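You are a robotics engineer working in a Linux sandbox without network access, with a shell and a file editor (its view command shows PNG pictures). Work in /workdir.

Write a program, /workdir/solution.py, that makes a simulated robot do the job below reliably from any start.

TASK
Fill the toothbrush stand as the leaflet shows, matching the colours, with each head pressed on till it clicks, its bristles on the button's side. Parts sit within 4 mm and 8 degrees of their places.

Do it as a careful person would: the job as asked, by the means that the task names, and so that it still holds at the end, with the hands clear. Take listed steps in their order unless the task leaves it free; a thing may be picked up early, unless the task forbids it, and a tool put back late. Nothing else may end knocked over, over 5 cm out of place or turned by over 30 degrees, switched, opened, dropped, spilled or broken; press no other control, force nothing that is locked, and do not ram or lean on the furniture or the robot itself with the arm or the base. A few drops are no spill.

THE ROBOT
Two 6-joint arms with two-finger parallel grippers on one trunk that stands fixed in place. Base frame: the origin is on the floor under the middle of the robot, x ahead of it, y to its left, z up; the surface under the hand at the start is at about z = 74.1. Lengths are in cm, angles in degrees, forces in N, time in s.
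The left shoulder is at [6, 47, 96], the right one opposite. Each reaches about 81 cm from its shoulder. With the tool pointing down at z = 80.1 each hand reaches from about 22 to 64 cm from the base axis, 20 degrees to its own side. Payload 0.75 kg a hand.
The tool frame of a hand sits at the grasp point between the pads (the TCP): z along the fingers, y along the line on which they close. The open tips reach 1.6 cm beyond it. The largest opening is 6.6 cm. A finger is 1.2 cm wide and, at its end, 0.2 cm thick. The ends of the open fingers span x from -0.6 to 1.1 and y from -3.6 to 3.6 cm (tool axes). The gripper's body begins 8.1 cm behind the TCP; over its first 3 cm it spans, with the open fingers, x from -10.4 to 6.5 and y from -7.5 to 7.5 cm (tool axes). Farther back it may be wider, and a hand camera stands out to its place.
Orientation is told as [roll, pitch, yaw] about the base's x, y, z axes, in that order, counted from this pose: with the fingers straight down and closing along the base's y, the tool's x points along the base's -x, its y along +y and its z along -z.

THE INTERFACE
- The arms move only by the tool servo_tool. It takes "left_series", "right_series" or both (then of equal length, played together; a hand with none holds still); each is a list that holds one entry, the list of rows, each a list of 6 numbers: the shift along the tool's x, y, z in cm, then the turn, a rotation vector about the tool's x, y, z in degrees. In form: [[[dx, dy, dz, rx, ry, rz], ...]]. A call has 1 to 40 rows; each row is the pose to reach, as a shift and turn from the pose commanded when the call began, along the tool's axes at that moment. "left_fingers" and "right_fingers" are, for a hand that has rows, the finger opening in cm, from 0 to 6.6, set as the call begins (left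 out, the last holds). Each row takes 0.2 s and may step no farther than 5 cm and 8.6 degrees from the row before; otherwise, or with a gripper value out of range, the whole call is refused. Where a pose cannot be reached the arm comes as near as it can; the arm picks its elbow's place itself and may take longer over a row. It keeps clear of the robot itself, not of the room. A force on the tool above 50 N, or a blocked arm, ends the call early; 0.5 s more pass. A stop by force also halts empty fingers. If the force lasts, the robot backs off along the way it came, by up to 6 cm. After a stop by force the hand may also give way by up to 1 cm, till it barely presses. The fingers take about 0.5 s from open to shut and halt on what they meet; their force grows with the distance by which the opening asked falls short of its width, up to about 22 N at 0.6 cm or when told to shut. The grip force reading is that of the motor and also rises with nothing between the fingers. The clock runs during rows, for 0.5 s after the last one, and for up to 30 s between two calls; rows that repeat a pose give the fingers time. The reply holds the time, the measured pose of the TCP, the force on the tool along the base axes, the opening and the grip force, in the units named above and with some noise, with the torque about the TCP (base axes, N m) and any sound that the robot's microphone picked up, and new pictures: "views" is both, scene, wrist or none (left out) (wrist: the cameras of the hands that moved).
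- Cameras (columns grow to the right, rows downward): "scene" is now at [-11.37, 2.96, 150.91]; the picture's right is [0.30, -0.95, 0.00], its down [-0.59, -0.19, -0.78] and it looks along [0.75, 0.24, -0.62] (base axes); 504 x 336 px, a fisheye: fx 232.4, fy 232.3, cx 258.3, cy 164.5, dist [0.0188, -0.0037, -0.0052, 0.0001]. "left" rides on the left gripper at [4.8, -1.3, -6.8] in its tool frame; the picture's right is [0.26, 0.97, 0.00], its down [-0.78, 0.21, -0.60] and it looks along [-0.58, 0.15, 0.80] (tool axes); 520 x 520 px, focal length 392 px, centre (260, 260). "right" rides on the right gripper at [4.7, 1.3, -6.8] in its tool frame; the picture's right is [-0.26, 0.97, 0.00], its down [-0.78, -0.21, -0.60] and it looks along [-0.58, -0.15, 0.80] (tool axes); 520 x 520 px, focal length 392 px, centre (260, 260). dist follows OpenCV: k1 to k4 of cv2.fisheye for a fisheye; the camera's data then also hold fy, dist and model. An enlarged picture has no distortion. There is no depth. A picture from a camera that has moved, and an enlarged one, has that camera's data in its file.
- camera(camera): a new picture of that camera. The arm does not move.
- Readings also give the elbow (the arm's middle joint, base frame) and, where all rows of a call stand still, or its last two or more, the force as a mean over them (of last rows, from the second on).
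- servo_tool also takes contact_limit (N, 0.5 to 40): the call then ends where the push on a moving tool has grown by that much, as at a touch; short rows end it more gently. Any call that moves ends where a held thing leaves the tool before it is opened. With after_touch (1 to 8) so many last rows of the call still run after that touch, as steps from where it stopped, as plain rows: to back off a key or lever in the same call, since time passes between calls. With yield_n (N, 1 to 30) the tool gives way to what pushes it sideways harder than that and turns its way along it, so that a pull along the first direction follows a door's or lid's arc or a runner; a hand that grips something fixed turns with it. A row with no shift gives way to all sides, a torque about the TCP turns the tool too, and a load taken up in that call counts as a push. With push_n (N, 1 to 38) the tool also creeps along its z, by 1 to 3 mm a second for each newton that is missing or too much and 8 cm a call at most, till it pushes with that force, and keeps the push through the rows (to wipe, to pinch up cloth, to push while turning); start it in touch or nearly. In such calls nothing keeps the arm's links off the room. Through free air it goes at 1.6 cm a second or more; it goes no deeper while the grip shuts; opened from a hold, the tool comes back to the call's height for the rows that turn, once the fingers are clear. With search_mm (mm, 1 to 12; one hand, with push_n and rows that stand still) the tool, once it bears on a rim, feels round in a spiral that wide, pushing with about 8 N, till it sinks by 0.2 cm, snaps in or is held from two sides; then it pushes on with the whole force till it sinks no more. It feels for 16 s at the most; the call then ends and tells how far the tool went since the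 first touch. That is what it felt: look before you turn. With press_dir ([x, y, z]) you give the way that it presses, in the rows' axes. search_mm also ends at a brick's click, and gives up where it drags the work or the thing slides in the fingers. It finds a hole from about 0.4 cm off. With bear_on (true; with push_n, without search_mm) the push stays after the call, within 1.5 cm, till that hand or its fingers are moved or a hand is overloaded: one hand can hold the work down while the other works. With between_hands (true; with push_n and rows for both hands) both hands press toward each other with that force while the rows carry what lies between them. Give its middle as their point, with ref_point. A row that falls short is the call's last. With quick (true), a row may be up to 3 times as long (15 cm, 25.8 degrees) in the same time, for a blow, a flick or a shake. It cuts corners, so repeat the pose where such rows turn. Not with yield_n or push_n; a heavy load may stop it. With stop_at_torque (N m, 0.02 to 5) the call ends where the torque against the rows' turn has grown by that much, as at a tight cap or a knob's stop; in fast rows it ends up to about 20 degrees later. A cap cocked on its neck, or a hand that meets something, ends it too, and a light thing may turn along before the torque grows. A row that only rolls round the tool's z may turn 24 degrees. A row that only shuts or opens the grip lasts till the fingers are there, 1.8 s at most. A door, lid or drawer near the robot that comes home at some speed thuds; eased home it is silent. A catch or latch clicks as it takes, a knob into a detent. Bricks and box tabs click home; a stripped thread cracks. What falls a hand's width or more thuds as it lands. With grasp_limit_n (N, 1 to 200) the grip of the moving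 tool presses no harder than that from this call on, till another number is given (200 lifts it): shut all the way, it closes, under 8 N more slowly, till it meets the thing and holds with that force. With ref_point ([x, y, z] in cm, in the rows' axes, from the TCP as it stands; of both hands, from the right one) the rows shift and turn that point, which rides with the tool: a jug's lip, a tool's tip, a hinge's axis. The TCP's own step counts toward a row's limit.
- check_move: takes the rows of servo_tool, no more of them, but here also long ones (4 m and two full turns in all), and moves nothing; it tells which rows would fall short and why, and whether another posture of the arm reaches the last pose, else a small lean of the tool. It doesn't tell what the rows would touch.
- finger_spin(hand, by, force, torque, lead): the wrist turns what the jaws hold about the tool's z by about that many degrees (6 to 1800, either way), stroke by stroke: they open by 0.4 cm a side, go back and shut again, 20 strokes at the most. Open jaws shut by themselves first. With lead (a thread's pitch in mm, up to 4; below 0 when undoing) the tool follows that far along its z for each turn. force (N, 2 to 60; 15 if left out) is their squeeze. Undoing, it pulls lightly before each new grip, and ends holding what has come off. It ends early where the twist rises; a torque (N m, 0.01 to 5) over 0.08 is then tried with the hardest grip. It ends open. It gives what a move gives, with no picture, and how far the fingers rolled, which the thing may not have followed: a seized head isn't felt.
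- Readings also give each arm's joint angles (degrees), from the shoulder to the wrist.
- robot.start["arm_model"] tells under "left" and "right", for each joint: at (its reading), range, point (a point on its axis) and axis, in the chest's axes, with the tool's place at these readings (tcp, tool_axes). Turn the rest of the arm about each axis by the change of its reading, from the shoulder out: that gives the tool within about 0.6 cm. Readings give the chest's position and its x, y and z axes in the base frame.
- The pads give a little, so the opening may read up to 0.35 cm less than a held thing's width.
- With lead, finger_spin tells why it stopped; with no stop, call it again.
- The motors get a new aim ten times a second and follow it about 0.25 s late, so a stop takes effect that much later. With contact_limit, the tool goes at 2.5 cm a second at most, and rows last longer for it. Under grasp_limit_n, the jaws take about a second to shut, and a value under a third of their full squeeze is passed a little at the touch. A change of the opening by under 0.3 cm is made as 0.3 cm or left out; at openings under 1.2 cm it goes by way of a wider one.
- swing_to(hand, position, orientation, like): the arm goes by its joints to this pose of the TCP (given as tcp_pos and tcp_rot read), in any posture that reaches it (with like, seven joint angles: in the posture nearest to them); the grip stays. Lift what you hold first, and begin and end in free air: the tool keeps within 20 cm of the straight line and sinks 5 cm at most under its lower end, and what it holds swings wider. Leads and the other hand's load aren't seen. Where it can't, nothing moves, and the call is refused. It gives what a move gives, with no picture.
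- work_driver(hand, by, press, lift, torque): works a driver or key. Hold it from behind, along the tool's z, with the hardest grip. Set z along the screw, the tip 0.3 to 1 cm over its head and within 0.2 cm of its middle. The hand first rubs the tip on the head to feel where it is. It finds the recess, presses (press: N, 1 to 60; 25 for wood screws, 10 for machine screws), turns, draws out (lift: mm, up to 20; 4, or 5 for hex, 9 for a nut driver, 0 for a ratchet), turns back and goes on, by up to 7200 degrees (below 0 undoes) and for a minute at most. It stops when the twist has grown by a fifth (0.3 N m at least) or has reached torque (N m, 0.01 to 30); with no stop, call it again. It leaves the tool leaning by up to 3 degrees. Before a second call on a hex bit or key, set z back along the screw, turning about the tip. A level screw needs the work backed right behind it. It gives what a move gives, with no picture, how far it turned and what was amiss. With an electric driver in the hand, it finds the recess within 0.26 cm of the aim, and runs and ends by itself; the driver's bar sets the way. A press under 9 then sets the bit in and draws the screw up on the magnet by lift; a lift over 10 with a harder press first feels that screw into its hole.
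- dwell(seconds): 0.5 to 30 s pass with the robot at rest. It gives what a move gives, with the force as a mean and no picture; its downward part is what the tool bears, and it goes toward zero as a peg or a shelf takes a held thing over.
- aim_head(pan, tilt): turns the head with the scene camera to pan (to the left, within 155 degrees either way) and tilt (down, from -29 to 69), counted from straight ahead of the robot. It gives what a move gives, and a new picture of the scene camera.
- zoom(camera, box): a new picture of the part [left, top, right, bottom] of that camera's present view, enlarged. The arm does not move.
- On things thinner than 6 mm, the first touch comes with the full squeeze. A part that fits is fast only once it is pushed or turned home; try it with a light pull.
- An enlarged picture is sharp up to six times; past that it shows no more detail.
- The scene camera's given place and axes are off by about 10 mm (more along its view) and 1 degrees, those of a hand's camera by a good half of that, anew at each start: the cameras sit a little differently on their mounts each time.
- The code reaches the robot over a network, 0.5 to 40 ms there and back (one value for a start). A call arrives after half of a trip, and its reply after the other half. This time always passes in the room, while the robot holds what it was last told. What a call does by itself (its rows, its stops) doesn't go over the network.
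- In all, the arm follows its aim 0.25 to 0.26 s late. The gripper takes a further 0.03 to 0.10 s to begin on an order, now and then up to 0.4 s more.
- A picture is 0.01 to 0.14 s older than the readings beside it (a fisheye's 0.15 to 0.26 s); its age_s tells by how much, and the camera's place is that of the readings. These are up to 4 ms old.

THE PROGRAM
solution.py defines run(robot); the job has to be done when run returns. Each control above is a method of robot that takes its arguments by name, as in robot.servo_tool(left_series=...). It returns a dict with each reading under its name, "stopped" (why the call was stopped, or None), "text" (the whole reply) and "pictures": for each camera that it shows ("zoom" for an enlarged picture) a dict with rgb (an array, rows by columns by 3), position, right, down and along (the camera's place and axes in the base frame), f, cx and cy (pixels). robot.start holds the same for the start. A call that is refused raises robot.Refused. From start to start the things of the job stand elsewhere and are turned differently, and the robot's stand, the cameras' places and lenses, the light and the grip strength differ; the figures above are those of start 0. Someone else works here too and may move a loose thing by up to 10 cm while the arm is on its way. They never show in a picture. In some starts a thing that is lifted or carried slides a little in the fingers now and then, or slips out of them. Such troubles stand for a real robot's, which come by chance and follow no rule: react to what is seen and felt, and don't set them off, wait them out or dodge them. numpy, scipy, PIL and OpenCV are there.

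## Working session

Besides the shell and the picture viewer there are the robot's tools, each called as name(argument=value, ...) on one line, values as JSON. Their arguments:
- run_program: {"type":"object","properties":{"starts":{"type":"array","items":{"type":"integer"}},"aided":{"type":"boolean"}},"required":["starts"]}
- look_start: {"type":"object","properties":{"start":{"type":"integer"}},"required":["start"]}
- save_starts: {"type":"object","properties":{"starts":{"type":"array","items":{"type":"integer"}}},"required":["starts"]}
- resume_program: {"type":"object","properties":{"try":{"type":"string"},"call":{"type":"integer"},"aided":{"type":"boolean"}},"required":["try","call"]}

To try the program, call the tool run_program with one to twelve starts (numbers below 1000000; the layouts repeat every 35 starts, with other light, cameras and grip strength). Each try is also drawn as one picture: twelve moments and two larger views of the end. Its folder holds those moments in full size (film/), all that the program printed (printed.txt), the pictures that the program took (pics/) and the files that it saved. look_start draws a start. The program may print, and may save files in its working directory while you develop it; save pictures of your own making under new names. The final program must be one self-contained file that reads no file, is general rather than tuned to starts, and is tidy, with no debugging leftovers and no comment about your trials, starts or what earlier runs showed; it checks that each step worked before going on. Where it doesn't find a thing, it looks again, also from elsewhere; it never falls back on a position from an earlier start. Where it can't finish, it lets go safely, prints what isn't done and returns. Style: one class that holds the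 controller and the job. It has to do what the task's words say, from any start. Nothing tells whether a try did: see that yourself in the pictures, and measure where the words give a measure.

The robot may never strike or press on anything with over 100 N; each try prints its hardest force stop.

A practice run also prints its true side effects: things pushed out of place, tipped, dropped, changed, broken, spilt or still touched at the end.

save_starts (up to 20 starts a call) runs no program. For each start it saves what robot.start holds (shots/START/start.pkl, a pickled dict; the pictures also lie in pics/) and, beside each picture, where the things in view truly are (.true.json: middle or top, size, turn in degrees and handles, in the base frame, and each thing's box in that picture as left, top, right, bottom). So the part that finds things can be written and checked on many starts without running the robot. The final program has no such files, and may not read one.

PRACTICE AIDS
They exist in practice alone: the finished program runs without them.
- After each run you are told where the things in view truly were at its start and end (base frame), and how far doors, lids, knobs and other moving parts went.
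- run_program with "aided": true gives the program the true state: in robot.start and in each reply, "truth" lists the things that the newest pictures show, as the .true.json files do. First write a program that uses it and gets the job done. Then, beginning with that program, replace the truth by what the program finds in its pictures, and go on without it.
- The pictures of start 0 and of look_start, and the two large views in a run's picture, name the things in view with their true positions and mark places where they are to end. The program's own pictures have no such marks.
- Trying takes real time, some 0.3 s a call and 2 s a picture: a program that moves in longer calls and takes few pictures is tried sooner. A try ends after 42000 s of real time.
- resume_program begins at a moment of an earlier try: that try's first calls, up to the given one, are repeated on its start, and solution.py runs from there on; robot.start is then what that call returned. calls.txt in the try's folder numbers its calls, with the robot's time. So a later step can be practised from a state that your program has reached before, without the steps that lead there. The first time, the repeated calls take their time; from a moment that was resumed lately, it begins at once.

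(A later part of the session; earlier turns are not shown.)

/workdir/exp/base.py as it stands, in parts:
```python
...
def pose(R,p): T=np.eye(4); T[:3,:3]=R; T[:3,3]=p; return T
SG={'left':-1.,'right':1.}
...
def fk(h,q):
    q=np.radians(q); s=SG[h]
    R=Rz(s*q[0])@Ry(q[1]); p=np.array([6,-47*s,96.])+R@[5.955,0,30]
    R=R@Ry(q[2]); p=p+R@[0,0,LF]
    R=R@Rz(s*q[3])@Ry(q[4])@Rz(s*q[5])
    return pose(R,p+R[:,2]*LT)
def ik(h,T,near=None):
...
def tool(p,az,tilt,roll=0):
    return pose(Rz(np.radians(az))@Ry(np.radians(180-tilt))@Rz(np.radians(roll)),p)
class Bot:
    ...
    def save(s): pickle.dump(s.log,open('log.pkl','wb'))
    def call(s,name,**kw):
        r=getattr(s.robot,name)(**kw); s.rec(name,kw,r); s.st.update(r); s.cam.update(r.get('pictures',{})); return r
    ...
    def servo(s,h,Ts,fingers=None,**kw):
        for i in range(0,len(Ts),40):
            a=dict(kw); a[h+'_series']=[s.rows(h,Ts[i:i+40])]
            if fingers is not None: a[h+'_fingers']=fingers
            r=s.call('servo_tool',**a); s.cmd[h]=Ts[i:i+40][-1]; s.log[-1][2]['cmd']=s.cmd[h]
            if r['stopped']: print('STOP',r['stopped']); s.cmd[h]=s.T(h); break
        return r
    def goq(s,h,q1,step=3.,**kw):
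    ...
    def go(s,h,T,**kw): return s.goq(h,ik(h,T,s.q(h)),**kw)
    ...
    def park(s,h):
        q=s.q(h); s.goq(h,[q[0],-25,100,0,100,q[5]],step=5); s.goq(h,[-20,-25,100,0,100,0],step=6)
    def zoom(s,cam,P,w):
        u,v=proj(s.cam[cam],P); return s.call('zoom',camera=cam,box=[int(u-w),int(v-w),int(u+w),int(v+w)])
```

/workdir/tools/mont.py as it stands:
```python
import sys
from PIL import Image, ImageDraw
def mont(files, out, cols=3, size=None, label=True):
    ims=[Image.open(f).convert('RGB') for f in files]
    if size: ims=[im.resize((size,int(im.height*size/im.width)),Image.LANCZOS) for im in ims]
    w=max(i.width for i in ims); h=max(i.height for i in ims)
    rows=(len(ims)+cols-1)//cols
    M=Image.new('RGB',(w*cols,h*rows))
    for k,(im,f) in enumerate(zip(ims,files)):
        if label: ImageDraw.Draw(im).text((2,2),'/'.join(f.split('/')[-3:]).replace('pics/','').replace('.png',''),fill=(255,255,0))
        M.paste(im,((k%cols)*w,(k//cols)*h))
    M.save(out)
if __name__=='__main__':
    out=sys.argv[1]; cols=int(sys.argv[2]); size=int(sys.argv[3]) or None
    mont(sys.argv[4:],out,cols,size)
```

run_program(starts=[0,1,6,18], aided=true)

```text
start 0: the program ran to its end; ended at 12 s after 13 calls; force stops 0; side effects: none; picture: runs/005_start0/film.png
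truly, at the start (base frame, cm): blue toothbrush handle middle [44.9, -21.7, 82.4], turned -96.0 degrees; brush head cover middle [35.4, 33.7, 79.8], turned 146.0 degrees; pink toothbrush handle middle [48.6, 16.0, 82.4], turned -96.0 degrees; pink marker ring middle [34.8, -16.2, 75.4], turned 46.0 degrees; brush head cover middle [55.3, -22.9, 78.9], turned -6.0 degrees; green toothbrush handle middle [45.4, -16.6, 82.4], turned -96.0 degrees; brush head cover middle [59.1, 22.6, 78.9], turned -144.0 degrees; yellow toothbrush handle middle [49.2, 21.1, 82.4], turned -96.0 degrees; brush head cover middle [24.4, -13.4, 78.9], turned -162.0 degrees; mint toothpaste tube middle [33.8, 39.2, 80.5], turned -11.0 degrees; dental floss dispenser middle [27.4, -33.7, 77.4], turned 51.0 degrees; sand timer middle [59.4, 36.9, 78.1], turned 92.0 degrees; tooth mug middle [40.2, -38.0, 78.3], turned -31.0 degrees; new brush head middle [34.9, 17.4, 78.4], turned -96.0 degrees; new brush head middle [35.5, 22.5, 78.4], turned -96.0 degrees; new brush head middle [31.7, -15.2, 78.4], turned -96.0 degrees
truly, at the end (base frame, cm): blue toothbrush handle middle [44.9, -21.7, 82.4], turned -96.0 degrees; brush head cover middle [35.4, 33.7, 79.8], turned 146.0 degrees; pink toothbrush handle middle [48.6, 16.0, 82.4], turned -96.0 degrees; brush head cover middle [55.3, -22.9, 78.9], turned -6.0 degrees; green toothbrush handle middle [45.4, -16.6, 82.4], turned -96.0 degrees; brush head cover middle [59.1, 22.6, 78.9], turned -144.0 degrees; yellow toothbrush handle middle [49.2, 21.1, 82.4], turned -96.0 degrees; brush head cover middle [24.4, -13.4, 78.9], turned -162.0 degrees; mint toothpaste tube middle [33.8, 39.2, 80.5], turned -11.0 degrees; dental floss dispenser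 middle [27.4, -33.7, 77.4], turned 51.0 degrees; sand timer middle [59.4, 36.9, 78.1], turned 92.0 degrees; tooth mug middle [40.2, -38.0, 78.3], turned -31.0 degrees; new brush head middle [34.9, 17.4, 78.4], turned -96.0 degrees; new brush head middle [35.5, 22.5, 78.4], turned -96.0 degrees; new brush head middle [31.7, -15.2, 78.4], turned -96.0 degrees; new brush head middle [31.2, -20.3, 78.4], turned -96.0 degrees

start 1: the program ran to its end; ended at 12 s after 13 calls; force stops 0; side effects: none; picture: runs/005_start1/film.png
truly, at the start (base frame, cm): blue toothbrush handle middle [48.7, -34.5, 81.5], turned -97.0 degrees; blue marker ring middle [37.5, -20.9, 74.3], turned -29.0 degrees; brush head cover middle [60.1, 9.7, 77.9], turned 122.0 degrees; pink toothbrush handle middle [53.1, 3.4, 81.5], turned -97.0 degrees; pink marker ring middle [35.4, -4.6, 74.3], turned 125.0 degrees; brush head cover middle [27.7, -33.7, 77.9], turned 36.0 degrees; green toothbrush handle middle [49.3, -29.3, 81.5], turned -97.0 degrees; green marker ring middle [38.4, 0.6, 74.3], turned 74.0 degrees; brush head cover middle [31.7, 16.1, 77.9], turned 32.0 degrees; yellow toothbrush handle middle [53.7, 8.5, 81.5], turned -97.0 degrees; yellow marker ring middle [34.1, -11.0, 74.3], turned 95.0 degrees; brush head cover middle [26.3, -27.3, 74.4], turned 85.0 degrees; mint toothpaste tube middle [41.5, 23.3, 80.4], turned 115.0 degrees; dental floss dispenser middle [27.9, -14.8, 75.5], turned 113.0 degrees; sand timer middle [30.0, -1.2, 77.1], turned 7.0 degrees; tooth mug middle [45.5, -41.6, 77.7], turned 9.0 degrees
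truly, at the end (base frame, cm): blue toothbrush handle middle [48.7, -34.5, 81.5], turned -97.0 degrees; brush head cover middle [60.1, 9.7, 77.9], turned 122.0 degrees; pink toothbrush handle middle [53.1, 3.4, 81.5], turned -97.0 degrees; pink marker ring middle [35.4, -4.6, 74.3], turned 125.0 degrees; brush head cover middle [27.7, -33.7, 77.9], turned 36.0 degrees; green toothbrush handle middle [49.3, -29.3, 81.5], turned -97.0 degrees; green marker ring middle [38.4, 0.6, 74.3], turned 74.0 degrees; brush head cover middle [31.7, 16.1, 77.9], turned 32.0 degrees; yellow toothbrush handle middle [53.7, 8.5, 81.5], turned -97.0 degrees; brush head cover middle [26.3, -27.3, 74.4], turned 85.0 degrees; mint toothpaste tube middle [41.5, 23.3, 80.4], turned 115.0 degrees; dental floss dispenser middle [27.9, -14.8, 75.5], turned 113.0 degrees; sand timer middle [30.0, -1.2, 77.1], turned 7.0 degrees; tooth mug middle [45.5, -41.6, 77.7], turned 9.0 degrees; new brush head middle [38.6, 5.0, 77.4], turned -97.0 degrees; new brush head middle [39.2, 10.2, 77.4], turned -97.0 degrees

start 6: the program ran to its end; ended at 11 s after 13 calls; force stops 0; side effects: none; picture: runs/005_start6/film.png
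truly, at the start (base frame, cm): blue toothbrush handle middle [57.2, -12.3, 82.0], turned -79.0 degrees; blue marker ring middle [35.1, 12.5, 75.4], turned 50.0 degrees; brush head cover middle [59.2, 36.3, 78.7], turned -89.0 degrees; pink toothbrush handle middle [49.3, 27.3, 82.0], turned -79.0 degrees; pink marker ring middle [48.8, -7.1, 75.4], turned -37.0 degrees; brush head cover middle [74.0, -15.5, 78.7], turned -73.0 degrees; green toothbrush handle middle [56.1, -7.0, 82.0], turned -79.0 degrees; green marker ring middle [39.5, 25.5, 75.4], turned 178.0 degrees; brush head cover middle [48.3, 44.1, 79.5], turned -152.0 degrees; yellow toothbrush handle middle [48.2, 32.6, 82.0], turned -79.0 degrees; yellow marker ring middle [38.7, 7.7, 75.4], turned -114.0 degrees; brush head cover middle [34.4, -6.2, 78.7], turned -72.0 degrees; mint toothpaste tube middle [42.4, 39.2, 81.1], turned 105.0 degrees; dental floss dispenser middle [38.5, -23.3, 75.8], turned -83.0 degrees; sand timer middle [29.7, 8.9, 77.9], turned 69.0 degrees; tooth mug middle [50.3, -22.7, 78.5], turned 103.0 degrees
truly, at the end (base frame, cm): blue toothbrush handle middle [57.2, -12.3, 82.0], turned -79.0 degrees; brush head cover middle [59.2, 36.3, 78.7], turned -89.0 degrees; pink toothbrush handle middle [49.3, 27.3, 82.0], turned -79.0 degrees; brush head cover middle [74.0, -15.5, 78.7], turned -73.0 degrees; green toothbrush handle middle [56.1, -7.0, 82.0], turned -79.0 degrees; green marker ring middle [39.5, 25.5, 75.4], turned 178.0 degrees; brush head cover middle [48.3, 44.1, 79.5], turned -152.0 degrees; yellow toothbrush handle middle [48.2, 32.6, 82.0], turned -79.0 degrees; brush head cover middle [34.4, -6.2, 78.7], turned -72.0 degrees; mint toothpaste tube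 middle [42.4, 39.2, 81.1], turned 105.0 degrees; dental floss dispenser middle [38.5, -23.3, 75.8], turned -83.0 degrees; sand timer middle [29.7, 8.9, 77.9], turned 69.0 degrees; tooth mug middle [50.3, -22.7, 78.5], turned 103.0 degrees; new brush head middle [35.2, 24.5, 78.2], turned -79.0 degrees; new brush head middle [34.2, 29.8, 78.2], turned -79.0 degrees

start 18: the program ran to its end; ended at 12 s after 13 calls; force stops 0; side effects: none; picture: runs/005_start18/film.png
truly, at the start (base frame, cm): blue toothbrush handle middle [57.9, -24.5, 82.5], turned -81.0 degrees; blue marker ring middle [40.0, 7.7, 75.3], turned -93.0 degrees; brush head cover middle [57.0, 18.5, 78.9], turned 177.0 degrees; pink toothbrush handle middle [51.7, 15.1, 82.5], turned -81.0 degrees; pink marker ring middle [49.9, -19.2, 75.3], turned 77.0 degrees; brush head cover middle [73.5, -21.0, 78.9], turned 104.0 degrees; green toothbrush handle middle [57.1, -19.1, 82.5], turned -81.0 degrees; green marker ring middle [35.4, -0.8, 74.8], turned -81.0 degrees; brush head cover middle [29.0, 7.9, 75.4], turned 101.0 degrees; yellow toothbrush handle middle [50.8, 20.5, 82.5], turned -81.0 degrees; yellow marker ring middle [40.8, -10.2, 75.3], turned -85.0 degrees; brush head cover middle [60.3, -29.8, 79.8], turned 1.0 degrees; mint toothpaste tube middle [30.6, 4.9, 80.6], turned -69.0 degrees; dental floss dispenser middle [35.1, -17.8, 75.8], turned -77.0 degrees; sand timer middle [37.3, 30.9, 79.0], turned 59.0 degrees; tooth mug middle [48.0, -40.7, 78.7], turned -160.0 degrees
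truly, at the end (base frame, cm): blue toothbrush handle middle [57.9, -24.5, 82.5], turned -81.0 degrees; blue marker ring middle [40.0, 7.7, 75.3], turned -93.0 degrees; brush head cover middle [57.0, 18.5, 78.9], turned 177.0 degrees; pink toothbrush handle middle [51.7, 15.1, 82.5], turned -81.0 degrees; brush head cover middle [73.5, -21.0, 78.9], turned 104.0 degrees; green toothbrush handle middle [57.1, -19.1, 82.5], turned -81.0 degrees; green marker ring middle [35.4, -0.8, 74.8], turned -81.0 degrees; brush head cover middle [29.0, 7.9, 75.4], turned 101.0 degrees; yellow toothbrush handle middle [50.8, 20.5, 82.5], turned -81.0 degrees; brush head cover middle [60.3, -29.8, 79.8], turned 1.0 degrees; mint toothpaste tube middle [30.6, 4.9, 80.6], turned -69.0 degrees; dental floss dispenser middle [35.1, -17.8, 75.8], turned -77.0 degrees; sand timer middle [37.3, 30.9, 79.0], turned 59.0 degrees; tooth mug middle [48.0, -40.7, 78.7], turned -160.0 degrees; new brush head middle [37.7, 12.9, 78.3], turned -81.0 degrees; new brush head middle [36.8, 18.3, 78.3], turned -81.0 degrees
```

```bash
cd /workdir; ls runs; ls -la --time-style=full-iso runs/005_start0 runs/005_start1; for f in runs/005_start0/pics/*zoom.json; do cut -c140- $f; echo; done; df -h /workdir /tmp
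```

```text
003_start0
004_start0
004_start1
004_start2
005_start0
005_start1
005_start18
005_start6
runs/005_start0:
total 1172
drwxr-xr-x  4 agent agent    4096 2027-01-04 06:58:07.686533112 +0000 .
drwxr-xr-x 10 agent agent    4096 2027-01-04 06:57:59.890532828 +0000 ..
-rw-r--r--  1 agent agent     211 1970-01-01 00:00:00.000000000 +0000 calls.txt
drwxr-xr-x  2 agent agent    4096 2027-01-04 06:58:07.678533112 +0000 film
-rw-r--r--  1 agent agent 1110293 1970-01-01 00:00:00.000000000 +0000 film.png
-rw-r--r--  1 agent agent   55589 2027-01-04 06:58:03.213506304 +0000 log.pkl
drwxr-xr-x  2 agent agent    4096 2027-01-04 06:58:03.205037514 +0000 pics
-rw-r--r--  1 agent agent       0 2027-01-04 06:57:51.352903561 +0000 printed.txt
-rw-r--r--  1 agent agent    4695 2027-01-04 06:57:51.059453278 +0000 solution.py

runs/005_start1:
total 1172
drwxr-xr-x  4 agent agent    4096 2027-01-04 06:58:11.350533246 +0000 .
drwxr-xr-x 10 agent agent    4096 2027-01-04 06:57:59.890532828 +0000 ..
-rw-r--r--  1 agent agent     211 1970-01-01 00:00:00.000000000 +0000 calls.txt
drwxr-xr-x  2 agent agent    4096 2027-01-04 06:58:11.346533246 +0000 film
-rw-r--r--  1 agent agent 1113581 1970-01-01 00:00:00.000000000 +0000 film.png
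-rw-r--r--  1 agent agent   55594 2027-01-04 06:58:06.822533081 +0000 log.pkl
drwxr-xr-x  2 agent agent    4096 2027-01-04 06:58:06.815070149 +0000 pics
-rw-r--r--  1 agent agent       0 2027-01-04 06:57:55.598483748 +0000 printed.txt
-rw-r--r--  1 agent agent    4695 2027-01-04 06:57:55.322212494 +0000 solution.py
], "f": 1157.2, "cx": 860.1, "cy": 442.8, "age_s": 0.217}

], "f": 1297.1, "cx": 479.5, "cy": 459.0, "age_s": 0.227}

], "f": 1297.1, "cx": 24.2, "cy": 459.0, "age_s": 0.247}

], "f": 1157.2, "cx": -356.4, "cy": 442.8, "age_s": 0.247}

], "f": 1154.3, "cx": 858.5, "cy": 48.0, "age_s": 0.224}

], "f": 1293.4, "cx": 478.8, "cy": 31.3, "age_s": 0.244}

], "f": 1293.4, "cx": 24.8, "cy": 31.3, "age_s": 0.244}

], "f": 1154.3, "cx": -354.9, "cy": 48.0, "age_s": 0.221}

Filesystem      Size  Used Avail Use% Mounted on
/dev/vda        252G  1.5G   80G   2% /
/dev/vda        252G  1.5G   80G   2% /
```

```bash
cd /workdir; cat > tools/mosaic.py <<'EOF'
import sys,glob,json,numpy as np,cv2,pickle
def mosaic(d,F=1200,W=1720,H=880,files=None):
    M=np.zeros((H,W,3),np.uint8)
    for f in files or sorted(glob.glob(d+'/pics/*zoom.png'))[:8]:
        c=json.load(open(f[:-3]+'json')); im=cv2.imread(f); k=F/c['f']
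        A=np.array([[k,0,W/2-k*c['cx']],[0,k,H/2-k*c['cy']]])
        w=cv2.warpAffine(im,A,(W,H)); m=cv2.warpAffine(np.ones(im.shape[:2],np.float32),A,(W,H))>.99
        M[m]=w[m]
    return M
if __name__=='__main__':
    cv2.imwrite('/tmp/m.png',np.vstack([mosaic(d) for d in sys.argv[1:]]))
EOF
python3 tools/mosaic.py runs/005_start6 runs/005_start18
python3 - <<'EOF'
import pickle
for s in (0,1,6,18):
    L=pickle.load(open(f'runs/005_start{s}/log.pkl','rb'))
    print(s,[(l[0][:4],round(l[3]%1000,1),len(l[2].get('truth',[]))) for l in L])
print(L[1][2]['text'])
print(L[-1][2]['text'])
print(set(t['name'] for l in L for t in l[2].get('truth',[])))
EOF
```

```text
0 [('star', 871.6, 16), ('serv', 872.9, 16), ('serv', 874.6, 16), ('serv', 876.4, 16), ('serv', 878.6, 16), ('aim_', 879.9, 16), ('zoom', 880.3, 16), ('zoom', 880.7, 16), ('zoom', 881.0, 16), ('zoom', 881.5, 16), ('zoom', 882.0, 16), ('zoom', 882.3, 16), ('zoom', 882.7, 16), ('zoom', 883.2, 16)]
1 [('star', 875.8, 16), ('serv', 877.3, 16), ('serv', 879.1, 16), ('serv', 880.6, 16), ('serv', 882.4, 16), ('aim_', 883.6, 16), ('zoom', 884.0, 16), ('zoom', 884.4, 16), ('zoom', 884.8, 16), ('zoom', 885.3, 16), ('zoom', 885.6, 16), ('zoom', 886.1, 16), ('zoom', 886.5, 16), ('zoom', 886.8, 16)]
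6 [('star', 880.4, 16), ('serv', 881.4, 16), ('serv', 882.5, 16), ('serv', 884.3, 16), ('serv', 886.5, 16), ('aim_', 887.9, 16), ('zoom', 888.3, 16), ('zoom', 888.7, 16), ('zoom', 889.1, 16), ('zoom', 889.6, 16), ('zoom', 890.0, 16), ('zoom', 890.4, 16), ('zoom', 890.9, 16), ('zoom', 891.3, 16)]
18 [('star', 880.4, 16), ('serv', 881.8, 16), ('serv', 883.6, 16), ('serv', 885.1, 16), ('serv', 887.1, 16), ('aim_', 888.8, 16), ('zoom', 889.3, 16), ('zoom', 889.7, 16), ('zoom', 890.1, 16), ('zoom', 890.6, 16), ('zoom', 891.0, 16), ('zoom', 891.4, 16), ('zoom', 891.8, 16), ('zoom', 892.1, 16)]
time_s: 2.3
left_tcp_pos: [20.55, 28.41, 113.76]
left_tcp_rot: [-4.5, -3.4, -0.1]
left_force: [1.4, -1.4, 2.4]
left_wrist_torque: [-0.12, -0.05, -0.02]
left_width: 6.59
left_gripper_force: 0.1
left_joint angles: [51.7, -25.0, 0.0, 99.6, 0.2, 99.8, 51.5]
left_elbow: [1.51, 52.69, 125.7]
right_tcp_pos: [26.27, -11.8, 106.86]
right_tcp_rot: [-0.8, 0.6, 0.2]
right_force: [0.4, -0.1, -0.8]
right_wrist_torque: [0.03, -0.09, 0.01]
right_width: 6.59
right_gripper_force: 0.0
right_joint angles: [60.0, 10.0, 0.0, 75.7, 0.2, 95.4, 59.8]
right_elbow: [11.5, -37.4, 124.49]
left joints allow a turn about the tool's z of: [220.0, -120.0]
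chest position: [-0.01, -0.01, 96.0]
chest axes: [[1.0, 0.0, 0.0], [0.0, 1.0, 0.0], [0.0, 0.0, 1.0]]
head pan, tilt: [-20.6, 41.9]
4.97 times; it has an f, cx and cy of its own
{'yellow toothbrush handle', 'tooth mug', 'blue marker ring', 'blue toothbrush handle', 'sand timer', 'yellow marker ring', 'brush head cover', 'green marker ring', 'dental floss dispenser', 'mint toothpaste tube', 'green toothbrush handle', 'pink toothbrush handle', 'pink marker ring'}
```

View /tmp/m.png

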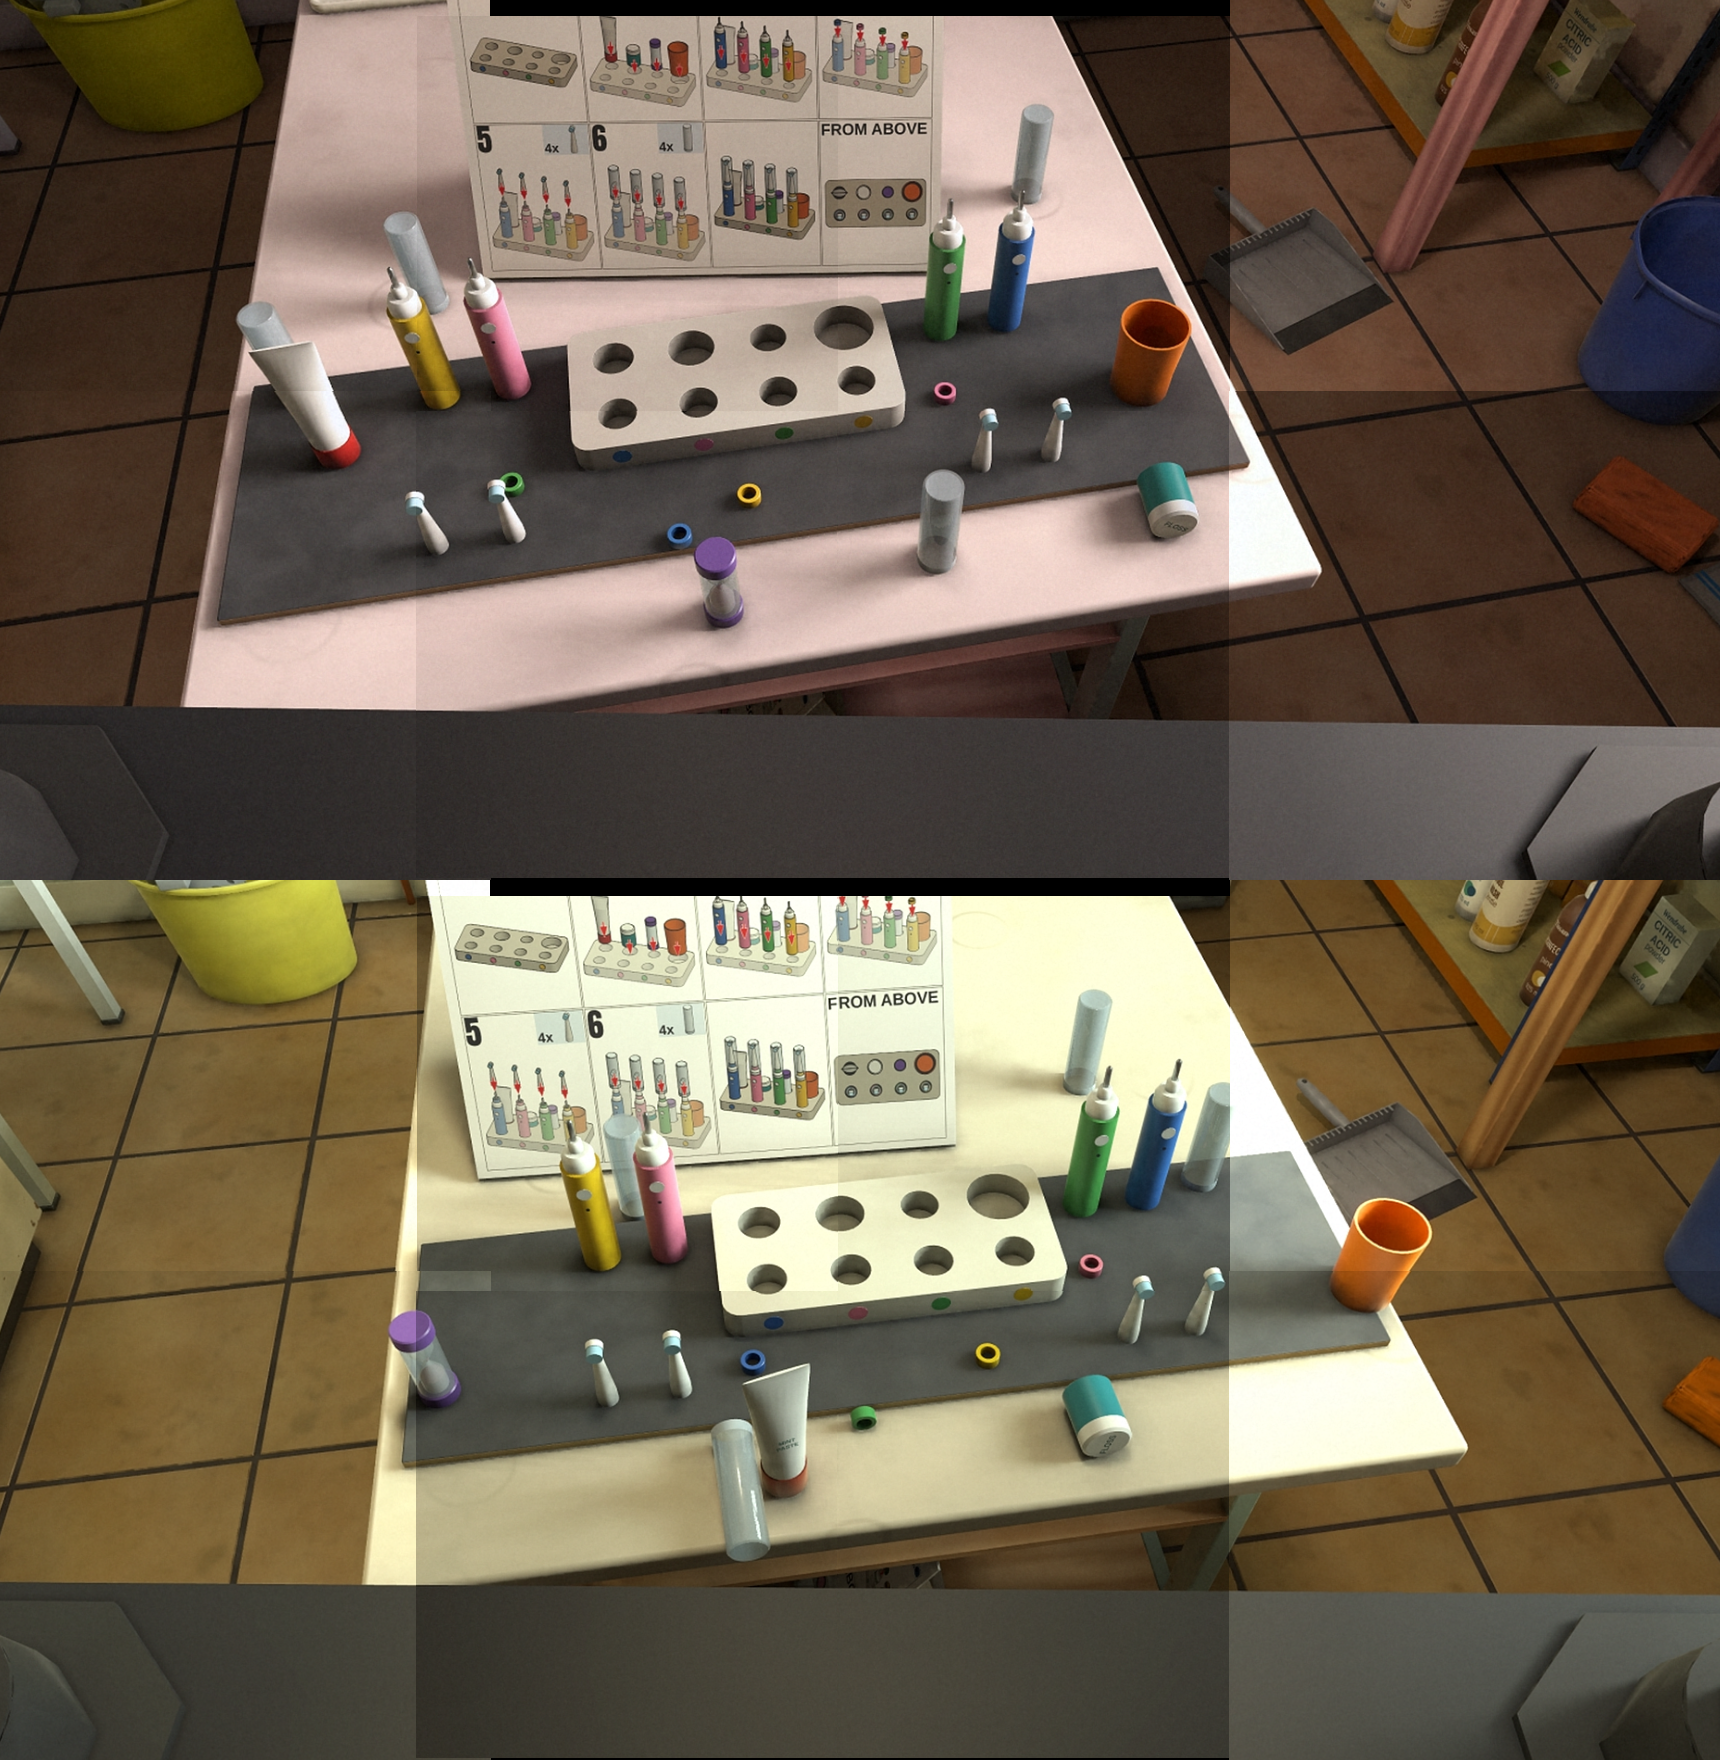

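```bash
cd /workdir; cat exp/base.py > solution.py; cat >> solution.py <<'EOF'
LIM=np.array([[-175,175],[-104,70],[20,170],[-170,170],[-100,122],[-170,170]])
def run(robot):
    b=Bot(robot); rng=np.random.default_rng(0)
    tr={t['name']:np.array(t['centre']) for t in robot.start['truth']}
    C=(tr['pink toothbrush handle']+tr['green toothbrush handle'])/2+[-3,0,-5]
    mount={}
    for h in SG:
        c=b.cam[h]; mount[h]=np.linalg.inv(b.T(h))@pose(np.array([c['right'],c['down'],c['along']]).T,c['position'])
    for h in SG: b.park(h)
    b.call('aim_head',pan=0,tilt=52); c=b.cam['scene']
    b.zoom('scene',C,42)
    for h in SG:
        n=0
        while n<30:
            T=tool([rng.uniform(20,50),rng.uniform(-35,35),rng.uniform(95,106)],rng.uniform(-90,90),rng.uniform(-20,50),rng.uniform(-40,40))
            q=ik(h,T)
            if q is None or (q<LIM[:,0]).any() or (q>LIM[:,1]).any() or q[4]<20: continue
            K=T@mount[h]; d=K[:3,:3].T@(C-K[:3,3])
            if d[2]<0 or abs(d[0]/d[2])>.2 or not -.45<d[1]/d[2]<-.15 or d[2]>38: continue
            q0=b.q(h)
            if min(fk(h,q0+(q-q0)*k/10)[2,3] for k in range(11))<93.5 and n: continue
            n+=1
            b.goq(h,q,step=5); b.call('dwell',seconds=0.5); b.call('camera',camera=h)
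        b.park(h)
    h='left'; T=tool([40,10,96],-45,30); b.go(h,T)
    for ax in range(3):
        for sg in (1,-1,-1,1):
            for k in range(6):
                T=T.copy(); T[ax,3]+=sg*.1; b.servo(h,[T])
    b.save()
EOF
```

```text
(no output)
```

run_program(starts=[0,6], aided=true)

```text
start 0: the program ran to its end; ended at 334 s after 264 calls; force stops 0; side effects: none; picture: runs/006_start0/film.png
truly, at the start (base frame, cm): blue toothbrush handle middle [44.9, -21.7, 82.4], turned -96.0 degrees; brush head cover middle [35.4, 33.7, 79.8], turned 146.0 degrees; pink toothbrush handle middle [48.6, 16.0, 82.4], turned -96.0 degrees; pink marker ring middle [34.8, -16.2, 75.4], turned 46.0 degrees; brush head cover middle [55.3, -22.9, 78.9], turned -6.0 degrees; green toothbrush handle middle [45.4, -16.6, 82.4], turned -96.0 degrees; brush head cover middle [59.1, 22.6, 78.9], turned -144.0 degrees; yellow toothbrush handle middle [49.2, 21.1, 82.4], turned -96.0 degrees; brush head cover middle [24.4, -13.4, 78.9], turned -162.0 degrees; mint toothpaste tube middle [33.8, 39.2, 80.5], turned -11.0 degrees; dental floss dispenser middle [27.4, -33.7, 77.4], turned 51.0 degrees; sand timer middle [59.4, 36.9, 78.1], turned 92.0 degrees; tooth mug middle [40.2, -38.0, 78.3], turned -31.0 degrees; new brush head middle [34.9, 17.4, 78.4], turned -96.0 degrees; new brush head middle [35.5, 22.5, 78.4], turned -96.0 degrees; new brush head middle [31.7, -15.2, 78.4], turned -96.0 degrees
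truly, at the end (base frame, cm): blue toothbrush handle middle [44.9, -21.7, 82.4], turned -96.0 degrees; blue marker ring middle [31.1, 17.5, 75.0], turned -87.0 degrees; brush head cover middle [35.4, 33.7, 79.8], turned 146.0 degrees; pink toothbrush handle middle [48.6, 16.0, 82.4], turned -96.0 degrees; brush head cover middle [55.3, -22.9, 78.9], turned -6.0 degrees; green toothbrush handle middle [45.4, -16.6, 82.4], turned -96.0 degrees; green marker ring middle [30.9, 7.7, 75.4], turned 138.0 degrees; brush head cover middle [59.1, 22.6, 78.9], turned -144.0 degrees; yellow toothbrush handle middle [49.2, 21.1, 82.4], turned -96.0 degrees; yellow marker ring middle [32.9, 11.9, 75.4], turned -63.0 degrees; brush head cover middle [24.4, -13.4, 78.9], turned -162.0 degrees; mint toothpaste tube middle [33.8, 39.2, 80.5], turned -11.0 degrees; dental floss dispenser middle [27.4, -33.7, 77.4], turned 51.0 degrees; sand timer middle [59.4, 36.9, 78.1], turned 92.0 degrees; tooth mug middle [40.2, -38.0, 78.3], turned -31.0 degrees; new brush head middle [34.9, 17.4, 78.4], turned -96.0 degrees

start 6: the program ran to its end; ended at 333 s after 263 calls; force stops 0; side effects: none; picture: runs/006_start6/film.png
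truly, at the start (base frame, cm): blue toothbrush handle middle [57.2, -12.3, 82.0], turned -79.0 degrees; blue marker ring middle [35.1, 12.5, 75.4], turned 50.0 degrees; brush head cover middle [59.2, 36.3, 78.7], turned -89.0 degrees; pink toothbrush handle middle [49.3, 27.3, 82.0], turned -79.0 degrees; pink marker ring middle [48.8, -7.1, 75.4], turned -37.0 degrees; brush head cover middle [74.0, -15.5, 78.7], turned -73.0 degrees; green toothbrush handle middle [56.1, -7.0, 82.0], turned -79.0 degrees; green marker ring middle [39.5, 25.5, 75.4], turned 178.0 degrees; brush head cover middle [48.3, 44.1, 79.5], turned -152.0 degrees; yellow toothbrush handle middle [48.2, 32.6, 82.0], turned -79.0 degrees; yellow marker ring middle [38.7, 7.7, 75.4], turned -114.0 degrees; brush head cover middle [34.4, -6.2, 78.7], turned -72.0 degrees; mint toothpaste tube middle [42.4, 39.2, 81.1], turned 105.0 degrees; dental floss dispenser middle [38.5, -23.3, 75.8], turned -83.0 degrees; sand timer middle [29.7, 8.9, 77.9], turned 69.0 degrees; tooth mug middle [50.3, -22.7, 78.5], turned 103.0 degrees
truly, at the end (base frame, cm): blue toothbrush handle middle [57.2, -12.3, 82.0], turned -79.0 degrees; blue marker ring middle [35.1, 12.5, 75.4], turned 50.0 degrees; brush head cover middle [59.2, 36.3, 78.7], turned -89.0 degrees; pink toothbrush handle middle [49.3, 27.3, 82.0], turned -79.0 degrees; pink marker ring middle [48.8, -7.1, 75.4], turned -37.0 degrees; brush head cover middle [74.0, -15.5, 78.7], turned -73.0 degrees; green toothbrush handle middle [56.1, -7.0, 82.0], turned -79.0 degrees; green marker ring middle [39.5, 25.5, 75.4], turned 178.0 degrees; brush head cover middle [48.3, 44.1, 79.5], turned -152.0 degrees; yellow toothbrush handle middle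 [48.2, 32.6, 82.0], turned -79.0 degrees; yellow marker ring middle [38.7, 7.7, 75.4], turned -114.0 degrees; brush head cover middle [34.4, -6.2, 78.7], turned -72.0 degrees; mint toothpaste tube middle [42.4, 39.2, 81.1], turned 105.0 degrees; dental floss dispenser middle [38.5, -23.3, 75.8], turned -83.0 degrees; sand timer middle [29.7, 8.9, 77.9], turned 69.0 degrees; tooth mug middle [50.3, -22.7, 78.5], turned 103.0 degrees
```

```bash
cd /workdir; python3 tools/mont.py /tmp/m.png 5 340 $(ls runs/006_start0/pics/*_left.png | head -8) $(ls runs/006_start0/pics/*_right.png | head -7)
python3 - <<'EOF'
import pickle,numpy as np,sys
sys.path.insert(0,'exp')
from base import *
np.set_printoptions(precision=2,suppress=True,linewidth=200)
L=pickle.load(open(f'runs/006_start0/log.pkl','rb'))
for l in L[-73:-24]:
    d=l[2]; q=np.delete(d['left_joint angles'],2)
    print(d['cmd'][:3,3],np.array(d['left_tcp_pos']),q-ik('left',d['cmd']),d['left_force'])
EOF
```

```text
[40. 10. 96.] [39.78 10.33 96.18] [-0.02 -0.69  0.55 -0.11  0.28  0.03] [-1.7, 2.3, 0.2]
[40.1 10.  96. ] [39.83 10.29 95.99] [ 0.09 -0.6   0.72 -0.19  0.13  0.19] [-2.5, 2.5, -0.1]
[40.2 10.  96. ] [39.91 10.24 96.04] [ 0.19 -0.52  0.69 -0.28  0.08  0.15] [-2.5, 1.9, -0.1]
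[40.3 10.  96. ] [40.07 10.28 95.92] [ 0.1  -0.44  0.66 -0.26  0.04  0.  ] [-2.2, 2.0, 0.0]
[40.4 10.  96. ] [40.13 10.18 95.92] [ 0.2  -0.36  0.63 -0.35 -0.01  0.06] [-2.3, 2.6, -0.6]
[40.5 10.  96. ] [40.29 10.21 95.99] [ 0.1  -0.48  0.6  -0.23 -0.06  0.02] [-2.6, 2.3, -0.7]
[40.6 10.  96. ] [40.39 10.16 96.03] [ 0.11 -0.49  0.57 -0.32 -0.11 -0.03] [-2.7, 2.5, -0.8]
[40.5 10.  96. ] [40.39 10.16 96.04] [ 0.   -0.38  0.4  -0.23 -0.06 -0.18] [-0.5, 0.6, -0.2]
[40.4 10.  96. ] [40.39 10.16 96.04] [-0.1  -0.26  0.23 -0.15 -0.01 -0.24] [-0.8, 1.5, 0.1]
[40.3 10.  96. ] [40.39 10.15 96.04] [-0.2  -0.14  0.06 -0.06  0.04 -0.2 ] [-0.9, 1.3, 0.3]
[40.2 10.  96. ] [40.32 10.09 96.03] [-0.11 -0.02 -0.11 -0.08  0.08 -0.15] [0.1, 0.2, -0.3]
[40.1 10.  96. ] [40.31 10.08 96.03] [-0.21  0.1  -0.28  0.01  0.13 -0.21] [1.6, -0.5, 0.8]
[40. 10. 96.] [40.18 10.09 95.93] [-0.22  0.21 -0.25 -0.01  0.18 -0.27] [0.7, -1.5, 0.8]
[39.9 10.  96. ] [40.04 10.07 95.78] [-0.23  0.33 -0.22 -0.02  0.23 -0.23] [1.5, -1.6, 1.1]
[39.8 10.  96. ] [39.91 10.08 95.66] [-0.13  0.45 -0.19 -0.03  0.27 -0.19] [3.1, -2.2, 0.2]
[39.7 10.  96. ] [39.86 10.14 95.58] [-0.24  0.56 -0.15  0.05  0.22 -0.25] [2.8, -2.4, 0.4]
[39.6 10.  96. ] [39.73 10.14 95.42] [-0.25  0.68 -0.12  0.04  0.26 -0.32] [3.0, -2.6, 0.3]
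[39.5 10.  96. ] [39.7  10.14 95.39] [-0.25  0.8  -0.19  0.03  0.31 -0.38] [2.8, -3.0, 0.2]
[39.4 10.  96. ] [39.51 10.05 95.34] [-0.16  0.91 -0.25  0.02  0.25 -0.24] [2.3, -2.7, 0.6]
[39.5 10.  96. ] [39.51 10.05 95.34] [-0.05  0.8  -0.09 -0.17  0.21 -0.08] [2.3, -2.2, -0.1]
[39.6 10.  96. ] [39.51 10.05 95.33] [ 0.05  0.68  0.08 -0.26  0.16 -0.02] [1.1, -0.9, -1.5]
[39.7 10.  96. ] [39.63 10.13 95.32] [ 0.06  0.56  0.25 -0.25  0.12 -0.15] [0.3, -1.4, -1.5]
[39.8 10.  96. ] [39.67 10.17 95.32] [ 0.07  0.45  0.41 -0.23  0.07 -0.09] [0.1, -0.1, -2.0]
[39.9 10.  96. ] [39.67 10.17 95.32] [ 0.17  0.33  0.58 -0.32  0.03  0.07] [-0.7, 0.5, -1.3]
[40. 10. 96.] [39.74 10.18 95.38] [ 0.18  0.21  0.55 -0.31 -0.02  0.13] [-1.3, 0.2, -0.9]
[40.  10.1 96. ] [39.79 10.22 95.38] [ 0.18  0.34  0.36 -0.28  0.04  0.17] [0.2, 0.1, -0.8]
[40.  10.2 96. ] [39.92 10.32 95.43] [ 0.07  0.47  0.17 -0.25  0.1   0.  ] [0.7, -1.9, 0.1]
[40.  10.3 96. ] [39.96 10.36 95.43] [ 0.07  0.6  -0.01 -0.23  0.16 -0.06] [1.6, -2.3, -0.5]
[40.  10.4 96. ] [39.97 10.42 95.31] [ 0.06  0.73 -0.1  -0.3   0.22 -0.02] [2.8, -3.5, 0.1]
[40.  10.5 96. ] [39.98 10.46 95.27] [ 0.16  0.86 -0.08 -0.28  0.18  0.12] [2.3, -3.0, -0.1]
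[40.  10.6 96. ] [39.95 10.55 95.2 ] [ 0.16  0.99 -0.16 -0.35  0.23  0.06] [3.4, -3.4, 0.1]
[40.  10.5 96. ] [39.95 10.55 95.2 ] [ 0.06  0.86  0.02 -0.28  0.18 -0.08] [3.1, -3.6, -0.4]
[40.  10.4 96. ] [39.95 10.55 95.2 ] [-0.04  0.73  0.2  -0.2   0.12 -0.12] [2.4, -1.7, -1.1]
[40.  10.3 96. ] [39.95 10.55 95.2 ] [-0.13  0.6   0.39 -0.13  0.06 -0.26] [0.5, -0.9, -1.7]
[40.  10.2 96. ] [39.96 10.54 95.22] [-0.23  0.47  0.47 -0.05  0.   -0.4 ] [-0.7, 0.5, -1.3]
[40.  10.1 96. ] [39.96 10.42 95.3 ] [-0.22  0.34  0.56  0.02 -0.06 -0.23] [-0.4, 0.8, -0.8]
[40. 10. 96.] [40.02 10.36 95.45] [-0.32  0.21  0.55  0.09 -0.12 -0.37] [-0.6, 1.5, -1.6]
[40.   9.9 96. ] [39.99 10.15 95.57] [-0.21  0.08  0.54 -0.04 -0.18 -0.21] [-0.8, 1.9, -0.5]
[40.   9.8 96. ] [39.99 10.14 95.58] [-0.31 -0.05  0.72  0.04 -0.24 -0.34] [-1.2, 2.0, -1.6]
[40.   9.7 96. ] [39.96 10.03 95.78] [-0.2  -0.18  0.61  0.01 -0.2  -0.28] [-2.3, 1.8, 0.0]
[40.   9.6 96. ] [40.06  9.92 95.98] [-0.3  -0.31  0.5   0.08 -0.17 -0.41] [-2.9, 3.0, -0.3]
[40.   9.5 96. ] [39.94  9.79 95.97] [-0.19 -0.44  0.69  0.05 -0.23 -0.25] [-2.8, 2.9, -1.6]
[40.   9.4 96. ] [40.03  9.68 96.09] [-0.28 -0.37  0.48  0.02 -0.09 -0.38] [-1.6, 3.0, -0.9]
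[40.   9.5 96. ] [40.03  9.67 96.09] [-0.19 -0.24  0.29 -0.05 -0.03 -0.15] [-1.3, 2.3, 0.1]
[40.   9.6 96. ] [40.03  9.67 96.09] [-0.1  -0.11  0.1  -0.12  0.03 -0.11] [-1.4, 0.8, 0.5]
[40.   9.7 96. ] [40.03  9.67 96.09] [-0.    0.02 -0.09 -0.19  0.1  -0.08] [-0.3, -0.1, -0.1]
[40.   9.8 96. ] [40.05  9.69 96.09] [ 0.09  0.15 -0.28 -0.26  0.16 -0.04] [1.3, -1.4, 0.4]
[40.   9.9 96. ] [40.    9.82 95.84] [ 0.19  0.28 -0.16 -0.34  0.22  0.09] [0.9, -3.3, 0.2]
[40. 10. 96.] [40.02  9.87 95.8 ] [ 0.18  0.41 -0.35 -0.31  0.28  0.13] [1.6, -2.7, 0.6]
```

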